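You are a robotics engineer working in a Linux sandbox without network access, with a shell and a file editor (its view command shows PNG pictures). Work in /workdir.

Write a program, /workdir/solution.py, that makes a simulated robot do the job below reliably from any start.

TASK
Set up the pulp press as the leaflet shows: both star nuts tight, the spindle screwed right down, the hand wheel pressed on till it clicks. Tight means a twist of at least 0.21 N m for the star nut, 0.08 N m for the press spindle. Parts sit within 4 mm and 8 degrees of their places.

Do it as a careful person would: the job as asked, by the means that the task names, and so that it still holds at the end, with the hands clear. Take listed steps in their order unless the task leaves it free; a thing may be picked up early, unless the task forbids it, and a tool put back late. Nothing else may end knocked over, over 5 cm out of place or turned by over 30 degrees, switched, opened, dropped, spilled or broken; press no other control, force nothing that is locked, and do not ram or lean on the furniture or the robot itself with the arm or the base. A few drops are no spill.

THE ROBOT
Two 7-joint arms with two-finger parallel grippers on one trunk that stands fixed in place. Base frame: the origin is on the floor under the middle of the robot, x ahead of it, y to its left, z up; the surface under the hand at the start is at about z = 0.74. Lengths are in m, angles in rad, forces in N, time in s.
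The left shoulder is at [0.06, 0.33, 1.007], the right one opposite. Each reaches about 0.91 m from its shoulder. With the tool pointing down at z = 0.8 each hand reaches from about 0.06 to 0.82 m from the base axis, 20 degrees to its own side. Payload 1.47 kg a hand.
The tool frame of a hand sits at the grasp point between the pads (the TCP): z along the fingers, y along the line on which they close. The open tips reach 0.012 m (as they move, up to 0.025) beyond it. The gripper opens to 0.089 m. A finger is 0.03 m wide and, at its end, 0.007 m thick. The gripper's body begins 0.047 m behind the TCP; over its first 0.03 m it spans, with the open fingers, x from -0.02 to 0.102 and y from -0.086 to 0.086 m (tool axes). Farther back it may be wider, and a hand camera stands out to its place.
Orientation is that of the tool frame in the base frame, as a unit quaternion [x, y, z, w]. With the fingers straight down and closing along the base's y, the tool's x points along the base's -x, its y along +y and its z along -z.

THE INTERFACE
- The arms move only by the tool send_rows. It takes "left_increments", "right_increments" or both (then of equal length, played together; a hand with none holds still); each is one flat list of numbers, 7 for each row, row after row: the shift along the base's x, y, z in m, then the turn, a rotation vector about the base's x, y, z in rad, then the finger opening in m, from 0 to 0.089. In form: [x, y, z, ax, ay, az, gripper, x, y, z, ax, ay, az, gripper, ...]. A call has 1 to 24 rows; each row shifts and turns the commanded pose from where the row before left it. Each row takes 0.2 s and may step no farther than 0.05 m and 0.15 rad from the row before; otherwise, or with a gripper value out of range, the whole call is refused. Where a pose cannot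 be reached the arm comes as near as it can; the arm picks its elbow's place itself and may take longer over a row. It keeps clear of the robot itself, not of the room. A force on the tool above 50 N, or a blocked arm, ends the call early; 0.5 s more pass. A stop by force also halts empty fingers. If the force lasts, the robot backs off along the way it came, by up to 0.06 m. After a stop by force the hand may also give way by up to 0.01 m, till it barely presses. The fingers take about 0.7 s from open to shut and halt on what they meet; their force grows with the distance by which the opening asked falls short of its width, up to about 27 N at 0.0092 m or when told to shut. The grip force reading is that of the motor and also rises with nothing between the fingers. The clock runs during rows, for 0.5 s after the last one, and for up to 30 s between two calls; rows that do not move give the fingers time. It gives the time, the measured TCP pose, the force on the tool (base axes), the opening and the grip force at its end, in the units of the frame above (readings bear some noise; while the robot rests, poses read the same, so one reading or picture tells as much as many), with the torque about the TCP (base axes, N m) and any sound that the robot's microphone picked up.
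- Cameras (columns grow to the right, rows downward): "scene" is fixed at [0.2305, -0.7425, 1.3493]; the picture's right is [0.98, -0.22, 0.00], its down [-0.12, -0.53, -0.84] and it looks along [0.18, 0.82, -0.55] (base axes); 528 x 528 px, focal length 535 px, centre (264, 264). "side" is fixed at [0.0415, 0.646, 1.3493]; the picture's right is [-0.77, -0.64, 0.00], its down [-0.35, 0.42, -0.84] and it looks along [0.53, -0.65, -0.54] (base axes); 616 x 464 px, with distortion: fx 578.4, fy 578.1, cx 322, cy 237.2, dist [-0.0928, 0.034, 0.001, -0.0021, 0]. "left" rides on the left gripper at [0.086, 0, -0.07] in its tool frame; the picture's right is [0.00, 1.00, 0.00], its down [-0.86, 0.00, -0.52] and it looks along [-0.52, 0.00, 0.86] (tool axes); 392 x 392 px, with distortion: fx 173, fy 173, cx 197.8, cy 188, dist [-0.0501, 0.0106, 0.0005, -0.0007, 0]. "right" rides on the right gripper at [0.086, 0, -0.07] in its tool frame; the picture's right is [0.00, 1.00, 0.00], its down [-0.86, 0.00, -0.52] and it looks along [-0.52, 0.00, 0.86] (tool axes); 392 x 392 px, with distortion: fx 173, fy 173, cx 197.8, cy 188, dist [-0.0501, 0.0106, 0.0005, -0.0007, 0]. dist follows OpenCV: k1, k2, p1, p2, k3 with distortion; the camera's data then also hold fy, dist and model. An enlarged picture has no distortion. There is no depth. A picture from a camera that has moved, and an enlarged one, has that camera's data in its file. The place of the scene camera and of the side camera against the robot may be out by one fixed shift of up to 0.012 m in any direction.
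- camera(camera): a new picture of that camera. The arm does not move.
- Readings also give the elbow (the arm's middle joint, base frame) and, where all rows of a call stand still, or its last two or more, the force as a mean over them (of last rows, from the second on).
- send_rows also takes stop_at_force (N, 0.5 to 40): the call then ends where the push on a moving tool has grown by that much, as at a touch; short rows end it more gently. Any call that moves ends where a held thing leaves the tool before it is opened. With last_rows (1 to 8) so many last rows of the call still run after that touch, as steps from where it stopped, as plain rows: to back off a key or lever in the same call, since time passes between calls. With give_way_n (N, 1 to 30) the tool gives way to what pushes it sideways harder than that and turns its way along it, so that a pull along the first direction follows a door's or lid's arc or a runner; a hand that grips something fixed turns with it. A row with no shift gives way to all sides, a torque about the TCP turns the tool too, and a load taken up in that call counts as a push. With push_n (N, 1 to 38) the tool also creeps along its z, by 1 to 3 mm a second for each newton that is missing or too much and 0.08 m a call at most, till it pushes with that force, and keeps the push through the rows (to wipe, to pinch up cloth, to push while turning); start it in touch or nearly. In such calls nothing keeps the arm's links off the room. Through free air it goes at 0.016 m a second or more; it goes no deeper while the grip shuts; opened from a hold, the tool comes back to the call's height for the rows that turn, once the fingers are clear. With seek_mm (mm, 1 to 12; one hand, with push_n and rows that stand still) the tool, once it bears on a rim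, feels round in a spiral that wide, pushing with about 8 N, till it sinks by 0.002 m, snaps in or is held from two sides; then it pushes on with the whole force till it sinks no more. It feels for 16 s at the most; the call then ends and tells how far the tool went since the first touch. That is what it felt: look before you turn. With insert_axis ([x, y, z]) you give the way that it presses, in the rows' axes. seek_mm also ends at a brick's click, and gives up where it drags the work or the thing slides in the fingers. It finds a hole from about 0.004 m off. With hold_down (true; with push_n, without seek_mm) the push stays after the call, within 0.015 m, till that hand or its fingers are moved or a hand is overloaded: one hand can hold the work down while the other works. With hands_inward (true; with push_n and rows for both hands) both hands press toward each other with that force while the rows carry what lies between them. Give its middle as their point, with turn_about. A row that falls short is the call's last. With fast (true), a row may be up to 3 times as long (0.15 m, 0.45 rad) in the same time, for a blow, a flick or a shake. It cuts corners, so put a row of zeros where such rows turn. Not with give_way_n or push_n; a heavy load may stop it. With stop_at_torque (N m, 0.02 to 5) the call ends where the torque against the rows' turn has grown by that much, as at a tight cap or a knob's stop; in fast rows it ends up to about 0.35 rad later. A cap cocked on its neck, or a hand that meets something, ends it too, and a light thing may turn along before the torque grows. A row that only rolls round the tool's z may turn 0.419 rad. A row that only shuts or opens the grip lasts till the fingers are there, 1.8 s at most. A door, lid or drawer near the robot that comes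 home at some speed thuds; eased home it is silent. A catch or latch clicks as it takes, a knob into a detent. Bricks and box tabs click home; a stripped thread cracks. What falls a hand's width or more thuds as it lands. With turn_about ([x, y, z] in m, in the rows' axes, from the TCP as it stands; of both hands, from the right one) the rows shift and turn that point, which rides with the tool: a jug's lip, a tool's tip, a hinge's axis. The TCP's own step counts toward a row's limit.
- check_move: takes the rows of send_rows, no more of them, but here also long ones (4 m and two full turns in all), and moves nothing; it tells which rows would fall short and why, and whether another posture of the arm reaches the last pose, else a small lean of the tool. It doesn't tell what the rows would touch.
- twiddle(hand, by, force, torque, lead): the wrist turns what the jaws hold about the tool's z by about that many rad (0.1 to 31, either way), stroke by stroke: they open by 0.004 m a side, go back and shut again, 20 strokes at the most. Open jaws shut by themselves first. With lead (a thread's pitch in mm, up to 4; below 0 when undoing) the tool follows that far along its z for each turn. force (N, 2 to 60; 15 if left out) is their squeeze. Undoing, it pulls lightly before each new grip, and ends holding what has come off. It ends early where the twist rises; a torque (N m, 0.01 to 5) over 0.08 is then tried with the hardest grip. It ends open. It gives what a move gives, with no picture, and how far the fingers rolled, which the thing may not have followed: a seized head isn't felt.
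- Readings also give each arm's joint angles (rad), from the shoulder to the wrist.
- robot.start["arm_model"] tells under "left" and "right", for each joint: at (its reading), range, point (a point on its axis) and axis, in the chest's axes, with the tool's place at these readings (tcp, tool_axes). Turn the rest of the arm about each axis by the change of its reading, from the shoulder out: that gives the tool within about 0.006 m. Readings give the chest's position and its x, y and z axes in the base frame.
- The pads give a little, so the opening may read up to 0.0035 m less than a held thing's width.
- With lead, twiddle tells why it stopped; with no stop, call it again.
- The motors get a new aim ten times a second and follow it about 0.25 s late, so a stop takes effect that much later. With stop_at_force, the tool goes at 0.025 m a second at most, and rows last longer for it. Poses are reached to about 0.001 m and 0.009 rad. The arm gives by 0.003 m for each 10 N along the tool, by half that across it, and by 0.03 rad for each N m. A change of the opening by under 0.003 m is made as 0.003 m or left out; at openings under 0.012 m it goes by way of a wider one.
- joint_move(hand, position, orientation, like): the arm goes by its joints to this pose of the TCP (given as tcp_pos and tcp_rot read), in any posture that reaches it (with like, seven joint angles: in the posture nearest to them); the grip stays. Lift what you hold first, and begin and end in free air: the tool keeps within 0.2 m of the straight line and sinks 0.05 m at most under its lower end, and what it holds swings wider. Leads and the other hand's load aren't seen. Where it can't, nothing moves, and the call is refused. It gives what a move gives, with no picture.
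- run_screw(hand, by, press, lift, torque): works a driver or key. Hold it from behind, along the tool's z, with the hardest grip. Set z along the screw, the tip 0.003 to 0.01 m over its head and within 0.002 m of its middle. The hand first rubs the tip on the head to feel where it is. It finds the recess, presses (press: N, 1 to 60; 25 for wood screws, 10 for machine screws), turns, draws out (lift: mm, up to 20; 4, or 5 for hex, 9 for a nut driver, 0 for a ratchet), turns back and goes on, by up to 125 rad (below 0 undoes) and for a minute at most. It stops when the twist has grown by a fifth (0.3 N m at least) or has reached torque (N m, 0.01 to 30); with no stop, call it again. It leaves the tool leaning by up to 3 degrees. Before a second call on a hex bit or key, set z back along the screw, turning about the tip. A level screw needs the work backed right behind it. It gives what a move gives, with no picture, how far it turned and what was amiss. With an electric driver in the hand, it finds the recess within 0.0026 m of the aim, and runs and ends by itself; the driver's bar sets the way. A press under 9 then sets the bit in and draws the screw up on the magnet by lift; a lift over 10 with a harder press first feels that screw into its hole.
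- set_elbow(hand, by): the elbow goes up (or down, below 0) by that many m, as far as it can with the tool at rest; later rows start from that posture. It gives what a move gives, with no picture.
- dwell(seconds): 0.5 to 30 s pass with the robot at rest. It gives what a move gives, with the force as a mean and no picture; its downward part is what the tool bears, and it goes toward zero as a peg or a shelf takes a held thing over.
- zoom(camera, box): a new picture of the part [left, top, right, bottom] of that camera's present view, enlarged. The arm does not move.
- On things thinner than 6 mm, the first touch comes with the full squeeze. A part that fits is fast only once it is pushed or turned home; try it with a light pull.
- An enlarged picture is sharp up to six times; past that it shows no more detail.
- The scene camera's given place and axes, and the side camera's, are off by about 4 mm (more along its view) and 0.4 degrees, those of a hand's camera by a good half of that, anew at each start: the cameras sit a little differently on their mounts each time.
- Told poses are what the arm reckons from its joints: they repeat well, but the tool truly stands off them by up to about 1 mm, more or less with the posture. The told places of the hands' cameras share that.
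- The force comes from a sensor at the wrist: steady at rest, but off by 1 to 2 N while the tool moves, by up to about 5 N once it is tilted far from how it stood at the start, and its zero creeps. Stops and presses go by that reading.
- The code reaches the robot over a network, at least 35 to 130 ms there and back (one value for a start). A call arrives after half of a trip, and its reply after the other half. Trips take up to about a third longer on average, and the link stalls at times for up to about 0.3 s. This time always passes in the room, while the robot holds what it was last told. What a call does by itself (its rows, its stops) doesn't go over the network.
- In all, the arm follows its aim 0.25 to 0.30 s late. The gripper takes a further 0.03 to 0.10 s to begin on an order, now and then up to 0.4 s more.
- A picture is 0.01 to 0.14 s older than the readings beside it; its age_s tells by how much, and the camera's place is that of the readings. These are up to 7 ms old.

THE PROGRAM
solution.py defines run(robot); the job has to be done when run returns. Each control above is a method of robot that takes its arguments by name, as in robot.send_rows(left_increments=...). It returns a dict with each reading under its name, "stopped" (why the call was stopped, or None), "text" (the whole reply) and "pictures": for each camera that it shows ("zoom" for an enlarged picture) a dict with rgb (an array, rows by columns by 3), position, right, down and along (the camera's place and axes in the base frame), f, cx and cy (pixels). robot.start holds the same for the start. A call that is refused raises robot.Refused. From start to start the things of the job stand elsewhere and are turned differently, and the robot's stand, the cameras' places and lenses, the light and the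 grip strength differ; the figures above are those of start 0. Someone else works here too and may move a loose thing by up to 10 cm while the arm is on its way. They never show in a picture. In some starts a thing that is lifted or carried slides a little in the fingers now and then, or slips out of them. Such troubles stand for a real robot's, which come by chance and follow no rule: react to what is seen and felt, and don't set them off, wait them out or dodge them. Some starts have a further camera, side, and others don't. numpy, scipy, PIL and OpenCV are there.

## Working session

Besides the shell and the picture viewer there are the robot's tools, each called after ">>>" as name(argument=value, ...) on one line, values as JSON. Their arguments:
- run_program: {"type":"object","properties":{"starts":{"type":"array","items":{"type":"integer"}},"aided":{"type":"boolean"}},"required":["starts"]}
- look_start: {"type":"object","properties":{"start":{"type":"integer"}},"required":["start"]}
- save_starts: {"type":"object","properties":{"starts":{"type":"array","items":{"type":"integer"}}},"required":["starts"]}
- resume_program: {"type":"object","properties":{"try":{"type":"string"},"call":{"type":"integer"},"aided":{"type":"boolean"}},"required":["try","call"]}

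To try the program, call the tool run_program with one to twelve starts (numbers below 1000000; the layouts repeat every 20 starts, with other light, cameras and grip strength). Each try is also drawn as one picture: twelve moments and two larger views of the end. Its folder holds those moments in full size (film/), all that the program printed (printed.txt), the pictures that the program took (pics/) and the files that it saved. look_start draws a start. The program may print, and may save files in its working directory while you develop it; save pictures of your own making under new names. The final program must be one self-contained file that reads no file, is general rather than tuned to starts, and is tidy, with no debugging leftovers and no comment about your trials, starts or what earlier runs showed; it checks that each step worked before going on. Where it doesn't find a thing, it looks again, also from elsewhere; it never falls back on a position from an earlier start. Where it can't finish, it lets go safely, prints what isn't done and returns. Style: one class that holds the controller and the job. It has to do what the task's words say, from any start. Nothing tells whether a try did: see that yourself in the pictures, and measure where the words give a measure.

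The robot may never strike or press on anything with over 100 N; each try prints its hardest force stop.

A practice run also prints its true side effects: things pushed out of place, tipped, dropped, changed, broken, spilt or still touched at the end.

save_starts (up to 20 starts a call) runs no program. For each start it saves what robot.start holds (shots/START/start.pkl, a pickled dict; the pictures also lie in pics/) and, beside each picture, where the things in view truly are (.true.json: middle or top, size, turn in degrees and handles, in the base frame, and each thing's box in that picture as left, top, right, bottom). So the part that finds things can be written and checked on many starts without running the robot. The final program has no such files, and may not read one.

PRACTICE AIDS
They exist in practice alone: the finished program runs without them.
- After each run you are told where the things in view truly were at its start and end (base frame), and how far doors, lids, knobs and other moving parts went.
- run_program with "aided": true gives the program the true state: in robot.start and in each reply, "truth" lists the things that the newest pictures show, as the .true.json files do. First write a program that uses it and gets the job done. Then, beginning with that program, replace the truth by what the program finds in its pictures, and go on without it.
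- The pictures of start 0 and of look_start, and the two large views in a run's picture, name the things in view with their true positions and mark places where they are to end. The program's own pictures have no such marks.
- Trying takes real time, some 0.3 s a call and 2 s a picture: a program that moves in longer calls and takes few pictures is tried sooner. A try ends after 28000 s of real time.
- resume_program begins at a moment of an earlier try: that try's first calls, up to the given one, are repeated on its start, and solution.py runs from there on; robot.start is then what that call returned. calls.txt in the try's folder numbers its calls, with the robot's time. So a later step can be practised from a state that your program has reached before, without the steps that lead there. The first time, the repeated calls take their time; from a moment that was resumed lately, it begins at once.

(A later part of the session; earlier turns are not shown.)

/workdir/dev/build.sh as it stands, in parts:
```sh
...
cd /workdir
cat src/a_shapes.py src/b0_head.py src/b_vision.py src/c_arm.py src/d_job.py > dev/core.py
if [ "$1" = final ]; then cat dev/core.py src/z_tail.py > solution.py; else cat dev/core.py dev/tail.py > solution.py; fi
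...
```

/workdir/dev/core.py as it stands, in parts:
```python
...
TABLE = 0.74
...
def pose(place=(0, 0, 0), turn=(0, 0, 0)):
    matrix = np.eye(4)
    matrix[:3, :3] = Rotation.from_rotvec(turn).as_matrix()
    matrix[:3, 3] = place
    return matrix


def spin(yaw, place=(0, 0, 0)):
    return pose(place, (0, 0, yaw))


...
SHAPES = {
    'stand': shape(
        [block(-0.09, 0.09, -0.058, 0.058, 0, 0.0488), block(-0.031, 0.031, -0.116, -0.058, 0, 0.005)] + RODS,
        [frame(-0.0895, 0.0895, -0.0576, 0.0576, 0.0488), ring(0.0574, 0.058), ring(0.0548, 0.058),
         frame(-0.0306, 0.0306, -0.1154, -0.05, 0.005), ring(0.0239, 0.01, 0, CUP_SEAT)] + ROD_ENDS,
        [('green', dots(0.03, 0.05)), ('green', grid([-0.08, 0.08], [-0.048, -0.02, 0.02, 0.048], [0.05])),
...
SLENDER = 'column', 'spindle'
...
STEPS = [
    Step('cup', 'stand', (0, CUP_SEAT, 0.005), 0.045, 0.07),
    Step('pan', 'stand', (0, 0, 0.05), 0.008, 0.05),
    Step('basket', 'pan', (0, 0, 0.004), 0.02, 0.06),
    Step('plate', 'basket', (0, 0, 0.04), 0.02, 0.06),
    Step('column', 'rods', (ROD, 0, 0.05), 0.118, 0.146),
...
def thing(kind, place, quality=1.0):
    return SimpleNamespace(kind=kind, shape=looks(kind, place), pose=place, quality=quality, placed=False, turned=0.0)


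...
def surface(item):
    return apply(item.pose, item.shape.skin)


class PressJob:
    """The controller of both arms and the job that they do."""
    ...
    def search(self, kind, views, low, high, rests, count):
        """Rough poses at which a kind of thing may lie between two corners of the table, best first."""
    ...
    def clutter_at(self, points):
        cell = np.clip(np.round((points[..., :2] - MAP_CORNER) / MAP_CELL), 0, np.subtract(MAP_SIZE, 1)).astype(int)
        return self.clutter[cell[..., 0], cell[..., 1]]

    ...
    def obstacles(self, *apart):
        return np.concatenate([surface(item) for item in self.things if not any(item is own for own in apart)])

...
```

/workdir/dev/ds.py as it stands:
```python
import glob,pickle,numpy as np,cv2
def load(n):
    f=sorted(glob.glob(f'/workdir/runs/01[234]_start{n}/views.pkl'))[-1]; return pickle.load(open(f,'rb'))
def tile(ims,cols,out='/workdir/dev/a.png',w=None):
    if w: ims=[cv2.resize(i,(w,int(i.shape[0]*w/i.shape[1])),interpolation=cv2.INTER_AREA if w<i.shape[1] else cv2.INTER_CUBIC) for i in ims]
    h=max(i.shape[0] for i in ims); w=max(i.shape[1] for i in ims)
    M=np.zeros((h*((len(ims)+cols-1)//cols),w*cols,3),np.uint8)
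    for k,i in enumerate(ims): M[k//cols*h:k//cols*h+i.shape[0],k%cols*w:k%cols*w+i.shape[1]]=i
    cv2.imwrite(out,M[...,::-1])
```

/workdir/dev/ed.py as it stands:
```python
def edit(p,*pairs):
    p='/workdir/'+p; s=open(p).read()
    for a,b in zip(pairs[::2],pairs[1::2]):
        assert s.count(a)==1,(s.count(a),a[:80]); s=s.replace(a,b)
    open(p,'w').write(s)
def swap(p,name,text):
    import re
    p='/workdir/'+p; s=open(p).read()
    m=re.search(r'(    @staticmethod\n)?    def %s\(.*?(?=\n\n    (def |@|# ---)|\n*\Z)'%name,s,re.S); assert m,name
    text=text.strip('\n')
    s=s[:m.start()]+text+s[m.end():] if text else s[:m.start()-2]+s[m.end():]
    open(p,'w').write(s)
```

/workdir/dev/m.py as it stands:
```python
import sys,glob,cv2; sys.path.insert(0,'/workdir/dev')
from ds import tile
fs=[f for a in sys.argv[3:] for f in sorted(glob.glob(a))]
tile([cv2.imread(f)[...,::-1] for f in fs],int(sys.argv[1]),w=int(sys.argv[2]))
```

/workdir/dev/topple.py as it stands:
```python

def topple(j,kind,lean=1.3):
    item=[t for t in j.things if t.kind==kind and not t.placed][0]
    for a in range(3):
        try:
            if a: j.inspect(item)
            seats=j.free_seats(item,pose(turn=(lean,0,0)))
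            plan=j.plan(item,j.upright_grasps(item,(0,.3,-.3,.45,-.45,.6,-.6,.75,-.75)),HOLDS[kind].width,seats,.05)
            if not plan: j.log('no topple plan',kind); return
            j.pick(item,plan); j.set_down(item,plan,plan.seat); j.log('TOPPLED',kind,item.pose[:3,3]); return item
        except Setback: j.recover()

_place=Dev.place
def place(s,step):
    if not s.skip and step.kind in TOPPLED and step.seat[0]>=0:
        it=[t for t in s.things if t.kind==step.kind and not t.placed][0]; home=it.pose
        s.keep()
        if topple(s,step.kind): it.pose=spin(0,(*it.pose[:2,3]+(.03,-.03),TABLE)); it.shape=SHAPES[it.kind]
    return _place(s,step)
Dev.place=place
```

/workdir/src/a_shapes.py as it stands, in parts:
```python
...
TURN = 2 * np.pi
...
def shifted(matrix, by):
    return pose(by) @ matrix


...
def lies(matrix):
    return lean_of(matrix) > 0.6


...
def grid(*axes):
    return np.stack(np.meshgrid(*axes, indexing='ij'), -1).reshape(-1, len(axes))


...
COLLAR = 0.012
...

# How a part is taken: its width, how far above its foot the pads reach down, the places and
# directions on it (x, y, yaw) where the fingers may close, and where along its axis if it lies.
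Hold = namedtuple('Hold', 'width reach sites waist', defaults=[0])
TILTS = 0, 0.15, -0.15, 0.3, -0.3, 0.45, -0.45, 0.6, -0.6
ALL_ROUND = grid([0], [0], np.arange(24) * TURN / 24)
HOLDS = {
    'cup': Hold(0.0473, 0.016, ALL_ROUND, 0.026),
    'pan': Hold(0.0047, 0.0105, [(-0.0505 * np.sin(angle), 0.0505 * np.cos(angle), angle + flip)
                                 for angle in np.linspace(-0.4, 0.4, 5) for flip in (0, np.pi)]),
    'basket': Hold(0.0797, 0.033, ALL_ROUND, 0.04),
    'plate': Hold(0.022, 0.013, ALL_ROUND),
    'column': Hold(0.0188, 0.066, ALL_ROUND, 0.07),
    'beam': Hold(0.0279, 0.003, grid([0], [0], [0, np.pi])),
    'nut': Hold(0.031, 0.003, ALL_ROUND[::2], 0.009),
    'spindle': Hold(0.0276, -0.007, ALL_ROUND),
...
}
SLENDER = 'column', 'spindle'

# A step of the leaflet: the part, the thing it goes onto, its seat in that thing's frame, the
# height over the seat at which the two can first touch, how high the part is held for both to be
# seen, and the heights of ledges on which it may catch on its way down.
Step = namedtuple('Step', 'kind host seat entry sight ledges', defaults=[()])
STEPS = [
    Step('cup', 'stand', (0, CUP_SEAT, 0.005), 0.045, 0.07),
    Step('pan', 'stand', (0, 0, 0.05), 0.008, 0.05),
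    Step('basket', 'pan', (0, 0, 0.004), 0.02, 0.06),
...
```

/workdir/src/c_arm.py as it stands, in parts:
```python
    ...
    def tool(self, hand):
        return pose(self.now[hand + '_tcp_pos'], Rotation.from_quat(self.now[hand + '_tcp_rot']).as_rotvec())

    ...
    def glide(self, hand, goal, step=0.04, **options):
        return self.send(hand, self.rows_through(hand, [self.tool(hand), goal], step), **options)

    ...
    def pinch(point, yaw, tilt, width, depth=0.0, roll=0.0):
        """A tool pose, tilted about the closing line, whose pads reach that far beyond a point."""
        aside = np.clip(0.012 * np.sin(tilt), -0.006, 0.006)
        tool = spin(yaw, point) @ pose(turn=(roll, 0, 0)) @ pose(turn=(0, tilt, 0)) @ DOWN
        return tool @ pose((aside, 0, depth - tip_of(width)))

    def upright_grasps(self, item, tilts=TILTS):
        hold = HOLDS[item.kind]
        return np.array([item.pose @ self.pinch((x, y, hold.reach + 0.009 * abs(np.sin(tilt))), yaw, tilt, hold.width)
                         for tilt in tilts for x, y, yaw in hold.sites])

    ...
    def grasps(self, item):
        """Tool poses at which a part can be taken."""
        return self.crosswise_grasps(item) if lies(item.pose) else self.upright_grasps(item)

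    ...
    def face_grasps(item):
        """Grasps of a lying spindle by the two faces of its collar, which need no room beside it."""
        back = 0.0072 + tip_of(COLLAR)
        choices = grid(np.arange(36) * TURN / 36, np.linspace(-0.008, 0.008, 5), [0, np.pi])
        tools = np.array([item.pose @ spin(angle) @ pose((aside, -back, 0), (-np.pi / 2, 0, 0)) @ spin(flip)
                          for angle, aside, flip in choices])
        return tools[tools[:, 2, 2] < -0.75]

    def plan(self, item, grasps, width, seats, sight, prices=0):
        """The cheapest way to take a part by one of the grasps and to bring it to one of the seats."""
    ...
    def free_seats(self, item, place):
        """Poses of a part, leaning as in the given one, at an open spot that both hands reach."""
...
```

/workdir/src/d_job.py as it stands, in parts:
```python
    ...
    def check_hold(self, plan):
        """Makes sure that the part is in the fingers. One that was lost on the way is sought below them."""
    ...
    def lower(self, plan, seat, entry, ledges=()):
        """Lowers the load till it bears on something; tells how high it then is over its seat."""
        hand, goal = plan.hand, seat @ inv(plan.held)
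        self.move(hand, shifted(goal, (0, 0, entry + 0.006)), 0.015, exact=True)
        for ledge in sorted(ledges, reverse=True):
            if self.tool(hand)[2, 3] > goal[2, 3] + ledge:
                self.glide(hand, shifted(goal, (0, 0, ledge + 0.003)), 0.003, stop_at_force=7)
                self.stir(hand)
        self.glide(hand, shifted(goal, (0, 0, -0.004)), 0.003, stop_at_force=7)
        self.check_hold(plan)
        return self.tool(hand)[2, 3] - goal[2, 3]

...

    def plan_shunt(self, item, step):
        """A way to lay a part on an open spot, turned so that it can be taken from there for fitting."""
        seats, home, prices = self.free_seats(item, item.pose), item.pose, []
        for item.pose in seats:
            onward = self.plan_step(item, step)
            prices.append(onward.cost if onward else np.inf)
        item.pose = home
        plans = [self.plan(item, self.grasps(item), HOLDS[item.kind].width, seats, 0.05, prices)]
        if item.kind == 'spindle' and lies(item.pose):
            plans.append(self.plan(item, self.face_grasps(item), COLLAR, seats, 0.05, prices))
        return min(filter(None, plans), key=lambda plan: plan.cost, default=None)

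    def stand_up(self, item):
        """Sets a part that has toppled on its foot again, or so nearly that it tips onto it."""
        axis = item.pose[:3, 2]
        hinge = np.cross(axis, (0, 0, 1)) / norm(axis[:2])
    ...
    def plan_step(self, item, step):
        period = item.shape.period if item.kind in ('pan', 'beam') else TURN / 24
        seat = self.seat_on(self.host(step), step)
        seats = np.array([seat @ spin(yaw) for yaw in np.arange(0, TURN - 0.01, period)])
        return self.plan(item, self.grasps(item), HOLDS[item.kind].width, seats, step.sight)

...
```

```bash
cd /workdir && python - <<'E'
import re,glob,collections
D=collections.defaultdict(list)
for f in sorted(glob.glob('runs/02[45]_start*/log.txt')):
    k=None;L=open(f).read().split('\n')
    for i,l in enumerate(L):
        m=re.search(r'PICK (\w+)',l)
        if m:k=m[1]
        m=re.search(r'lower (\w+) \[(.*?)\] miss \[(.*?)\] F \[(.*?)\]',l)
        if m: D[k].append((float(m[3].split()[2]),'s' if 'stopped' in L[i-1] else '',float(m[4].split(',')[2])))
for k,v in D.items(): print(k,' '.join(f'{a:.1f}{b}/{c:.0f}' for a,b,c in sorted(v)))
E
```

```text
cup -3.5/3 -2.5/4 -1.0s/0 -0.3s/0 -0.3s/1 -0.2s/0 -0.1s/0 -0.1s/1 -0.0s/0 0.1s/0 0.1s/0 0.2s/0 0.2s/1 0.3/4 0.3s/0 0.4s/1 0.5/5 0.5s/-0 0.5s/0 0.5s/1 0.7s/-0 0.7s/0 0.7s/0 0.9s/-1 1.3s/-0 3.8s/0
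pan -2.6s/0 -2.3/1 -2.2s/1 -1.7/4 -1.4s/0 -1.3/3 -1.3s/-0 -1.2s/1 -1.1/5 -1.0s/-2 -0.7s/-0 -0.3s/0 -0.2s/1 -0.1s/0 0.5s/2 0.7s/1
basket -4.2/-1 -3.7/-1 -2.1/-0 -1.8/5 -1.3/3 -1.1/4 -0.9/2 -0.8/3 -0.2/4 -0.1/4 -0.1s/-2 -0.1s/-1 0.0s/-2 0.0s/-2 0.2s/-2 0.2s/-2 0.2s/-1 0.3s/-1 0.4s/-3 0.4s/-2 0.5/4 0.5s/-2 0.5s/-1 0.5s/-1 0.6/4 0.7s/-2 0.7s/-2 3.6s/-2 3.9s/-1
plate -0.4s/-0 -0.3s/0 -0.3s/1 -0.2/6 -0.1s/0 0.0s/0 0.0s/1 0.1/6 0.2/5 0.2s/0 0.2s/0 0.6s/1 0.8s/0 1.0s/0 5.1s/1
column -4.1/1 -4.0/1 -3.6/1 -3.5/2 -3.3/2 -1.7/0 -0.9s/0 -0.8/1 -0.8s/0 -0.7s/-1 -0.4s/0 -0.3s/-0 -0.3s/0 -0.3s/0 -0.3s/1 -0.2s/0 -0.2s/0 -0.2s/1 -0.1s/1 -0.1s/1 -0.1s/1 -0.0s/0 -0.0s/0 0.0s/0 -0.0s/1 -0.0s/1 -0.0s/1 0.1s/0 0.1s/0 0.2/5 0.3s/0 0.4s/0 0.4s/1 0.4s/1 0.6s/-0 1.0s/1 1.6s/1
beam -0.0s/-2 0.0s/-1 0.1/4 0.1s/-3 0.1s/-3 0.3s/-2 0.4s/-2 0.4s/-2 0.6s/-2 0.6s/-2 0.8s/-2 0.9s/-2 1.0s/-2 1.1s/-1 16.6s/-1
nut -1.5/4 -0.6s/1 -0.6s/2 -0.5s/1 -0.3/5 -0.2s/1 -0.2s/1 -0.1s/0 0.0s/-0 0.0s/0 0.1/5 0.1s/-1 0.1s/1 0.1s/1 0.2s/-0 0.2s/0 0.2s/0 0.2s/0 0.2s/1 0.2s/1 0.4s/1 0.4s/1 0.4s/1 0.5s/0 0.5s/1 0.5s/1 0.6/5 1.1s/1 1.1s/1 1.2s/1 1.5s/-0 1.7s/1 1.8s/-0 1.8s/0 1.9s/2 2.2s/-1 2.4s/0 2.4s/0 6.2s/-1 6.4s/-0 6.6s/0 7.7s/-1
spindle -1.2s/1 -0.5/3 -0.5s/-0 -0.3/5 -0.3s/0 -0.2s/0 -0.0s/0 0.2/5 0.3s/0 0.4s/-0 0.5s/-0 0.7s/1 1.2s/1 1.4s/-1 1.4s/1 1.4s/2 1.7s/0 1.8s/-0 1.8s/0 1.8s/1 1.9s/1 2.5s/-0 17.0s/-0 19.2s/-0 19.5s/-0 19.5s/0
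wheel 0.9/6 0.9s/1 1.0s/0 1.1s/0 1.1s/1 1.3s/0 1.3s/1 1.3s/1 1.4s/1 1.4s/1 1.5s/1 1.6s/1 1.6s/1 1.7s/1 9.5s/-1
```

```bash
cd /workdir && python - <<'E'
import re
for s in (46,49):
    L=[l.split() for l in open(f'runs/026_start{s}/calls.txt')]
    print(s,''.join({'send_rows':'r','zoom':'Z','joint_move':'j'}.get(l[3],'?') for l in L if len(l)>3))
E
sed -n '/STEP nut/,$p' runs/020_start6/log.txt | grep -v stopped | cut -c1-150 | head -40
```

```text
46 jjrrZZjrrZZjrrZZjrrZZjjrrZZjrrZZjrrZZjrrZZjrrZjrrZrjrrZjrrZrjjrrZjrrZrjrrZjrrZrjjrrZrrrrrjrrZrjrrZrjrrZjrrZjrrZrjrrZrjrrZrrrrrrrrrrrrrrrjjrrZrjrrZrjjrrZrrrrrrrrrZZrrrrrZrjrrZrjrrZrrrrrrrrrrrrrrrjjrrZrjrrZrjrrZrrrrrrrrrZZrrrrrrZrjrrZrjjrrZrrrrrrrrrZZrrrrrZrjrrZrjjrrZrrrrrrrrrZZrrrrrrZrjrrZrjrrZrrrrrrrrrZZrrrrrrrZrjrrZrjrrZrrrrrrrrrZZrrrrrrrrZrjrrZrjjrrZrrrrrrrjrrZZrrrrrrrrrZrjrrZrjjrrZrrrrrrrrrZZrrrrrrZrjrrZrjjrrZrrrrrrrrrrrrrrrrrrrrrrrrrrrrrrrrrrrrrrrrrrrrrrrrrrrrrrrrrrrrrrrrrrrrrrrjjrrZrrrrrrrrrZZrrrrrZrjrrZrjjrrZrjrrZrjrrZrrrrrrrrrrrrrrrrrrrrrrrrrrrrrrrrrrrrrrrrrrrrrrrrrrrrrrrrrrrrrrrrrrrrrrrrrrrrrrrrrrrrrrrrrrrrrrrrrrrrrrrrrrrrrrrrrrrrrrrrrrrrrrrrrrrrrrrrrrrrrrrrrrrrrrrrrrrrrrrrrrrrrrrrrrrrrrrrrrrrrrrrrrrrrrrrrrrrrrrrrrrrrrrrrrrrrrrrrrrrrrrrrrrrrrrrrrrrrrrrrrrrrrrrrrrrrrrrrrrrrrrrrjjrrZrjrrZrjrrZrrrrrrrrrrrrrrrjrrZrjrrZrjrrZrrrrrrrrrZZrrrrrrZrjrrZrjrrZrrrrrrrrrrrrrrrrrrrrrrrrrrrrrrrrrrrrrrrrrrrrrrrrrrrrrrrrrrrrrrrrrrrrrrrrrrrrrrrrrrrrrrrrrrrrrrrrrrrrrrrrrrrrrrrrrrrrrrrrrrrrrrrrrrrrjrrZrrrrrrrrrZZrrrrrrrZrjrrZrjrrrrrrrrrj
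49 jjrrZZjrrZZjrrZZjrrZZjjrrZZjrrZZjrrZZjrrZZjrrZjrrZrjrrZjrrZrjjrrZjrrZrjrrZjrrZrjjrrZrrrrrrrrrZZrrrrrZrjrrZrjrrZrrrrrrrrrZZrrrrrZrjrrZrjrrZrjrrZrjrrZrrrrrrrrrZZrrrrrZrjrrZrjrrZrjrrZrjrrZrrrrrrrrrZZrrrrrZrjrrZrjrrZrrrrrrrrrZZrrrrrZrjrrZrjrrZrrrrrrrrrZZrrrrrrZrjrrZrjjrrZrrrrrrrrrZZrrrrrrZrjrrZrjrrZrrrrrrrrrZZrrrrrrrZrjrrZrjrrZrrrrrrrrrrZZrrrrrrrrrZZrrrrrrrrrrrZZrrrrrrrrrrrrrrrrrrrrrrjrrZrjrrZrjrrZrrrrrrrrrZZrrrrrrrrrZZrrrrrrrrrrrZrjrrZrjrrZrrrrrrrrrZZrrrrrrZZrrrrrrrZrjrrZrjjrrZrrrrrrrrrrrrrrrrrrrrrrrrrrrrrrrrrrrrrrrrrrrrrrrrrrrrrrrrrrrrrrrrrrrrrrrjrrZrrrrrrrrrZZrrrrrZrjrrZrjrrZrrrrrrrrrrrrrrrrrrrrrrrrrrrrrrrrrrrrrrrrrrrrrrrrrrrrrrrrrrrrrrrrrrrrrrrjjrrZrjrrZrjrrZrrrrrrrrrrZZrrrrrZrjrrZrjjrrZrrrrrrrrrrrrrrrrrrrrrrrrrrrrrrrrrrrrrrrrrrrrrrrrrrrrrrrrrrrrrrrrrrrrrrrrrrrrjjrrZrrrrrrrrrZZrrrrrZrjrrZrjjrrrrrrrrrj
[350 521] STEP nut
[350 521] PICK nut right w 0.031 tilt 0 0 cost 0.1 [ 0.4715 -0.203   0.74  ] -> [ 0.6277 -0.0276  0.899 ]
[355 529] look nut q 0.92 [ 0.4719 -0.2036  0.74  ] d [0. 0. 0.] rot [0. 0. 0.] off [ 0.9 -0.6  0. ] tilt 0
[360 537]   width 0.0312
[365 543] load nut q 0.98 [ 0.6278 -0.0288  0.9393] d [-0.5 -0.7 -0.6] rot [ 0.6 -0.9  0.1] off [ 0.6 -0.9 -0.7] tilt 0
[366 543] seat rods q 0.63 [ 0.6963 -0.0029  0.74  ] d [-0.1  0.1  0. ] rot [ 0.  0. -0.] off [ 0.5 -0.6  0. ] tilt 0
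[369 547] lower True  miss [-0.1  0.4  0.4] F [-0.1, 0.0, 0.2]
[377 555] check nut q 0.98 [ 0.6271 -0.0275  0.8995] d [-0.5  0.1  0.5] rot [0.8 0.1 2.2] off [ 0.1 -0.6  0.5] tilt 0
[387 575] stroke left 62 5.33 False z 0.9253 F [-1.9, 2.3, 0.5] T [0.05, 0.04, -0.01] w 0.0319
[393 587] stroke left 62 5.32 False z 0.9243 F [2.0, 0.4, 1.2] T [0.07, -0.06, 0.03] w 0.0317
[399 599] stroke left 62 5.32 False z 0.9234 F [-1.4, 2.5, 0.3] T [0.08, -0.01, 0.03] w 0.0317
[405 610] stroke left 62 5.33 False z 0.9219 F [-1.7, 3.7, -0.2] T [-0.07, -0.07, 0.03] w 0.0307
[411 622] stroke left 62 5.33 False z 0.9215 F [2.2, 0.8, 1.1] T [0.07, 0.04, 0.02] w 0.0312
[417 633] stroke left 62 5.33 False z 0.9205 F [-0.3, -0.2, -0.2] T [-0.09, 0.01, -0.03] w 0.0317
[423 645] stroke left 62 5.32 False z 0.9198 F [-0.5, -0.5, -0.3] T [0.02, -0.05, -0.03] w 0.0319
[429 654] stroke left 62 0.51 True z 0.9196 F [1.3, -1.4, -0.3] T [0.02, -0.15, -0.11] w 0.0317
[443 666] tighten True [-0.0, 0.17, 0.1, 0.15, 0.21, 0.17, 0.28, 0.36, 0.43, 0.48] 0.0307
[450 672] tighten True [0.01, 0.48, 0.52] 0.0307
[453 676] STEP nut
[453 676] PICK nut right w 0.031 tilt 26 26 cost 2.1 [ 0.5329 -0.1451  0.74  ] -> [0.7651 0.0218 0.899 ]
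[459 688] look nut q 0.94 [ 0.5323 -0.1456  0.74  ] d [-0.1 -0.   0. ] rot [0.  0.  1.9] off [ 0.3 -0.6  0. ] tilt 0
[464 696]   width 0.0307
[469 703] load nut q 0.95 [0.7656 0.0212 0.9388] d [ 0.1 -0.8 -0. ] rot [0.3 0.1 0. ] off [ 1.6 -0.9 -0.2] tilt 0
[470 703] seat rods q 0.62 [ 0.6963 -0.0026  0.74  ] d [-0.1  0.3  0. ] rot [0.  0.  0.1] off [ 0.5 -0.3  0. ] tilt 0
[473 707] lower True  miss [0.8 0.4 0.5] F [0.0, -0.1, -0.1]
[481 716] check nut q 0.96 [0.765  0.0225 0.899 ] d [0.  0.3 0. ] rot [-0.2 -0.5  1.9] off [ 0.9 -0.5  0. ] tilt 0
[491 733] stroke left 12 0.96 False z 0.9292 F [-0.6, 3.3, -0.3] T [0.06, 0.01, 0.02] w 0.0307
[497 742] stroke left 12 0.96 False z 0.9292 F [-0.2, -2.5, -0.2] T [0.06, -0.17, -0.01] w 0.0312
[503 753] stroke left 12 0.96 False z 0.9289 F [0.8, -2.8, -0.3] T [0.03, -0.04, 0.0] w 0.0317
[509 762] stroke left 12 0.96 False z 0.9291 F [0.0, 1.4, -0.5] T [0.06, 0.0, 0.0] w 0.0319
[515 772] stroke left 12 0.96 False z 0.9286 F [0.3, -3.2, -1.0] T [-0.07, -0.04, 0.0] w 0.0319
[521 782] stroke left 12 0.96 False z 0.9291 F [0.6, 0.4, -0.4] T [0.01, -0.01, 0.0] w 0.0317
[527 791] stroke left 12 0.96 False z 0.9287 F [1.1, -2.9, -0.3] T [0.25, -0.05, 0.01] w 0.0307
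[533 800] stroke left 12 0.96 False z 0.9286 F [0.4, 0.4, -0.8] T [0.04, -0.04, 0.01] w 0.0312
[539 810] stroke left 12 0.96 False z 0.9277 F [0.3, 2.8, -0.6] T [0.08, 0.04, 0.04] w 0.0317
[545 819] stroke left 12 0.96 False z 0.927 F [0.2, 0.3, -0.7] T [0.04, 0.02, 0.0] w 0.0319
[551 828] stroke left 12 0.96 False z 0.9274 F [0.3, 0.3, -0.5] T [0.03, 0.01, -0.01] w 0.0319
[557 837] stroke left 12 0.96 False z 0.9271 F [0.2, -2.3, -0.7] T [0.04, -0.07, 0.01] w 0.0317
[563 846] stroke left 12 0.96 False z 0.9263 F [-0.4, 0.0, -0.4] T [0.05, -0.04, 0.03] w 0.0307
[569 855] stroke left 12 0.96 False z 0.9274 F [0.0, -0.1, -0.5] T [0.03, -0.02, 0.02] w 0.0312
```

```bash
cd /workdir; python dev/m.py 4 390 runs/025_start30/f0123* runs/025_start30/f0124* runs/025_start30/f0130* runs/025_start30/f0135* runs/025_start30/f0167* runs/025_start30/f0172* runs/025_start30/f0204* runs/025_start30/f0209*
```

```text
(no output)
```

View /workdir/dev/a.png

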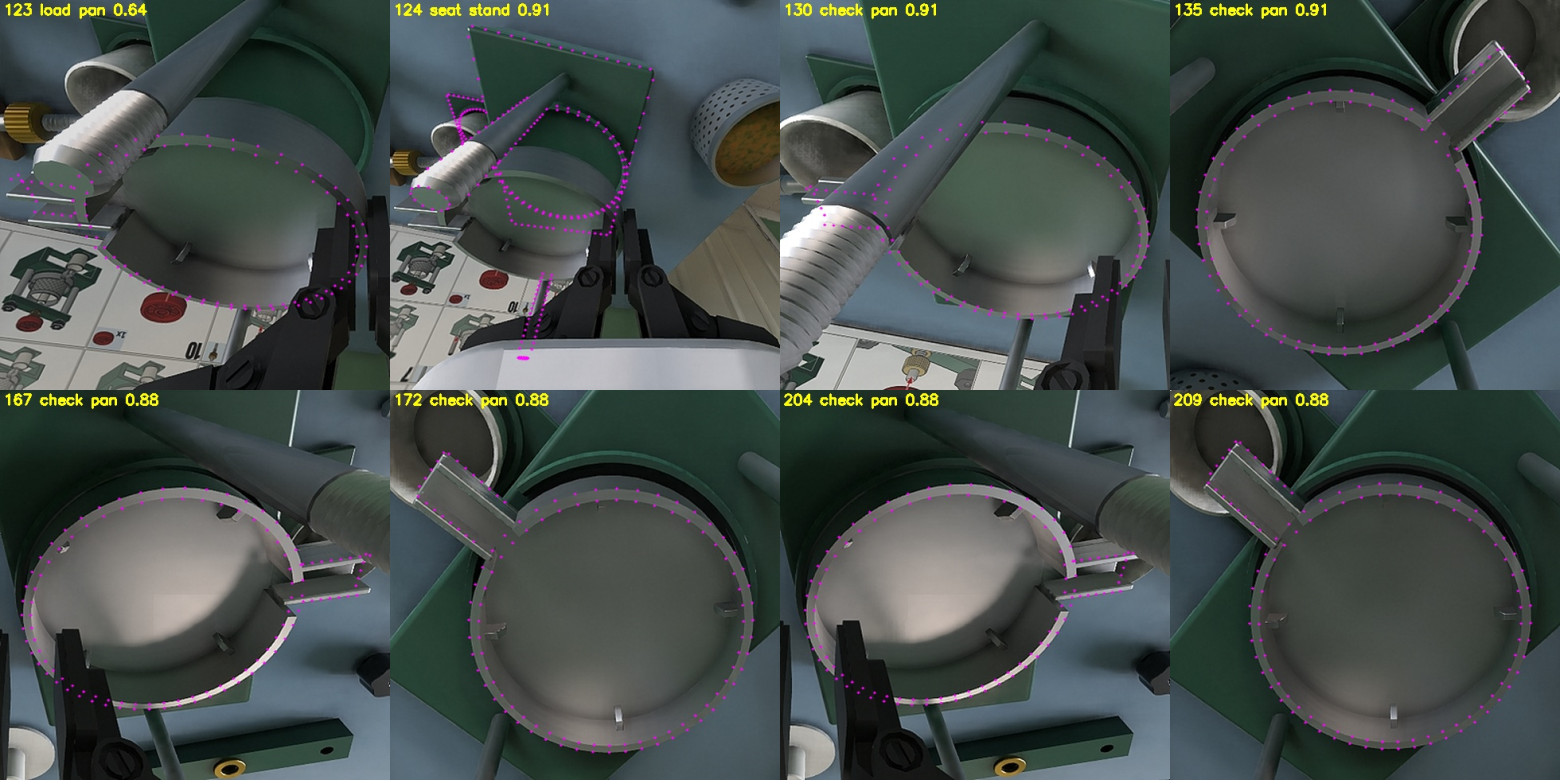

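```bash
cd /workdir/dev && cat > e8.py <<'E'
from ed import *
edit('src/a_shapes.py',
"""Step('pan', 'stand', (0, 0, 0.05), 0.008, 0.05),""","""Step('pan', 'stand', (0, 0, 0.05), 0.008, 0.05, (0.006,)),""",
"""ALL_ROUND = grid([0], [0], np.arange(24) * TURN / 24)
""",
"""ALL_ROUND = grid([0], [0], np.arange(24) * TURN / 24)
""",
"""    'pan': Hold(0.0047, 0.0105, [(-0.0505 * np.sin(angle), 0.0505 * np.cos(angle), angle + flip)
                                 for angle in np.linspace(-0.4, 0.4, 5) for flip in (0, np.pi)]),
""",
"""    'pan': Hold(0.0047, 0.0105, rim_sites(np.linspace(-0.4, 0.4, 5))),
""",
"""    'beam': Hold(0.0279, 0.003, grid([0], [0], [0, np.pi])),
""",
"""    'beam': Hold(0.0279, 0.003, beam_sites([0])),
""",
"""SLENDER = 'column', 'spindle'
""",
"""SLENDER = 'column', 'spindle'

# Further places by which a part can be got out of a tight spot, the better ones first.
SPARE_SITES = {
    'pan': [rim_sites(side * np.pi / 2 + aside for side, aside in grid([1, -1], [-0.35, 0, 0.35]))],
    'beam': [beam_sites([offset, -offset]) for offset in (0.025, 0.045, 0.06, 0.075)],
}
""",
"""# How a part is taken:""",
"""def rim_sites(angles):
    return [(-0.0505 * np.sin(angle), 0.0505 * np.cos(angle), angle + flip) for angle in angles for flip in (0, np.pi)]


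def beam_sites(offsets):
    return grid(offsets, [0], [0, np.pi])


# How a part is taken:""")
swap('src/c_arm.py','upright_grasps','''
    def upright_grasps(self, item, sites):
        hold = HOLDS[item.kind]
        return np.array([item.pose @ self.pinch((x, y, hold.reach + 0.009 * abs(np.sin(tilt))), yaw, tilt, hold.width)
                         for tilt in TILTS for x, y, yaw in sites])
''')
edit('src/c_arm.py',"else self.upright_grasps(item)","else self.upright_grasps(item, HOLDS[item.kind].sites)")
swap('src/d_job.py','plan_shunt','''
    def plan_shunt(self, item, step):
        """A way to lay a part on an open spot, turned so that it can be taken from there for fitting."""
        seats, home, prices = self.free_seats(item, item.pose), item.pose, []
        for item.pose in seats:
            onward = self.plan_step(item, step)
            prices.append(onward.cost if onward else np.inf)
        item.pose, width = home, HOLDS[item.kind].width
        plans = [self.plan(item, self.grasps(item), width, seats, 0.05, prices)]
        if item.kind == 'spindle' and lies(item.pose):
            plans.append(self.plan(item, self.face_grasps(item), COLLAR, seats, 0.05, prices))
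        for rank, sites in enumerate(SPARE_SITES.get(item.kind, []), 1):
            plans.append(self.plan(item, self.upright_grasps(item, sites), width, seats, 0.05, np.add(prices, rank)))
        return min(filter(None, plans), key=lambda plan: plan.cost, default=None)
''')
edit('src/d_job.py',
"""        self.glide(hand, shifted(goal, (0, 0, -0.004)), 0.003, stop_at_force=7)
        self.check_hold(plan)
""",
"""        for _ in range(4):
            height = self.tool(hand)[2, 3]
            stopped = self.glide(hand, shifted(goal, (0, 0, -0.004)), 0.003, stop_at_force=7)
            if not stopped or height - self.tool(hand)[2, 3] < 0.0005:
                break
        self.check_hold(plan)
""",
'''Lowers the load till it bears on something; tells''','''Lowers the load till it bears on something and sinks no more; tells''')
E
python e8.py; cd ..; dev/build.sh; grep -n "upright_grasps" dev/topple.py src/*; ls shots; ls runs/025_start21/state*; cat dev/p2.py | head -30
```

```text
dev/topple.py:8:            plan=j.plan(item,j.upright_grasps(item,(0,.3,-.3,.45,-.45,.6,-.6,.75,-.75)),HOLDS[kind].width,seats,.05)
src/c_arm.py:191:    def upright_grasps(self, item, sites):
src/c_arm.py:210:        return self.crosswise_grasps(item) if lies(item.pose) else self.upright_grasps(item, HOLDS[item.kind].sites)
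src/d_job.py:300:            plans.append(self.plan(item, self.upright_grasps(item, sites), width, seats, 0.05, np.add(prices, rank)))
0
1
10
11
12
13
14
15
16
17
18
19
2
3
4
5
6
7
8
9
runs/025_start21/state107.pkl
runs/025_start21/state136.pkl
runs/025_start21/state185.pkl
runs/025_start21/state212.pkl
runs/025_start21/state241.pkl
runs/025_start21/state271.pkl
runs/025_start21/state301.pkl
runs/025_start21/state407.pkl
runs/025_start21/state502.pkl
runs/025_start21/state651.pkl
runs/025_start21/state78.pkl
from p1 import *
from ds import tile
ims=[]
for n in map(int,sys.argv[1].split(',')):
    j=world(n); sp=[t for t in j.things if t.kind=='spindle'][0]; c=sp.pose[:2,3]
    im=np.full((450,450,3),255,np.uint8)
    P=np.concatenate([apply(t.pose,np.concatenate([skin(s,.001) for s in t.shape.solids])) for t in j.things if t.kind in('stand','spindle','peg board','wheel','bottle')])
    P=P[np.argsort(P[:,2])]; col=cv2.applyColorMap(np.uint8(np.clip((P[:,2]-TABLE)/.06,0,1)*255)[:,None],cv2.COLORMAP_TURBO)[:,0,::-1]
    for p,k in zip(P,col):
        u=225-(p[1]-c[1])*2500,225-(p[0]-c[0])*2500
        if max(abs(u[0]),abs(u[1]))<1000: cv2.circle(im,(int(u[0]),int(u[1])),3,[int(x) for x in k],-1)
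    cv2.putText(im,f'{n} {c.round(2)} bar=20mm',(5,20),0,.6,(0,0,0),2); cv2.line(im,(10,440),(60,440),(0,0,0),3); ims.append(im)
tile(ims,4)
```

```bash
cd /workdir/dev && cat > mc.py <<'E'
import sys,glob,pickle,re,time,os
os.environ['OMP_NUM_THREADS']='1'
from core import *
class R: 
    Refused=Exception
def job(run,step_i):
    n=int(run.split('start')[1])%20
    r=R(); r.start=pickle.load(open(f'/workdir/shots/{n}/start.pkl','rb')); j=PressJob(r)
    for f in glob.glob(run+'/state*.pkl'):
        d=pickle.load(open(f,'rb'))
        if d['done']==step_i:
            j.clutter=d['clutter']; j.things=[]
            for k,p,pl in d['things']: t=thing(k,p); t.placed=pl; j.things.append(t)
            return j
def moved(j,item,rng,gap):
    home=item.pose; others=cKDTree(j.obstacles(item)[:,:2])
    for _ in range(200):
        a=rng.uniform(0,TURN); d=rng.uniform(.04,.1)
        item.pose=shifted(home,(d*np.cos(a),d*np.sin(a),0)); P=surface(item)
        g=others.query(P[:,:2])[0].min()
        if gap<g<.04 and P[:,0].min()>.2 and j.clutter_at(P).max()<.02: return g
    item.pose=home
if __name__=='__main__':
    rng=np.random.default_rng(int(sys.argv[1])); runs=sorted(glob.glob('/workdir/runs/025_start*')+glob.glob('/workdir/runs/024_start*'))
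    t0=time.time()
    while time.time()-t0<float(sys.argv[2]):
        run=rng.choice(runs); i=rng.choice([int(x) for x in sys.argv[3].split(',')]); j=job(run,i)
        if not j: continue
        step=STEPS[i]; item=[t for t in j.things if t.kind==step.kind and not t.placed]
        if not item: continue
        item=item[0]
        if step.kind in SLENDER and item.pose[2,3]>.76 or step.kind=='column': item.pose=pose((*item.pose[:2,3],TABLE)) if step.kind=='column' else spin(rng.uniform(0,7),(*item.pose[:2,3],TABLE))@SHAPES['spindle'].rests[1]
        g=moved(j,item,rng,.012)
        if g is None: continue
        p=j.plan_step(item,step); s=None
        if not p or p.cost>7: s=j.plan_shunt(item,step)
        print(run[-11:],step.kind,item.pose[:2,3].round(3),'gap %.0f'%(g*1e3),'direct',p and round(p.cost,1),'shunt',s and round(s.cost,1),'FAIL' if not p and not s else '',flush=True)
E
(python mc.py 1 500 0,1,2,3,4,6,7,8,9,10 > mc1.txt 2>&1 &) ; python mc.py 2 500 1,2,6,9,10 > mc2.txt 2>&1; sleep 20; cat mc1.txt mc2.txt | awk '{n[$2]++; if($0~/FAIL/)f[$2]++; else if($0!~/shunt None/)s[$2]++} END{for(k in n)print k,n[k],"shunt",s[k]+0,"fail",f[k]+0}'; grep -h "FAIL\|Error" mc1.txt mc2.txt
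```

```text
column 33 shunt 0 fail 0
pan 99 shunt 7 fail 0
spindle 92 shunt 25 fail 0
basket 95 shunt 0 fail 0
nut 58 shunt 0 fail 0
wheel 94 shunt 0 fail 0
beam 99 shunt 3 fail 0
plate 37 shunt 0 fail 0
cup 42 shunt 0 fail 0
```

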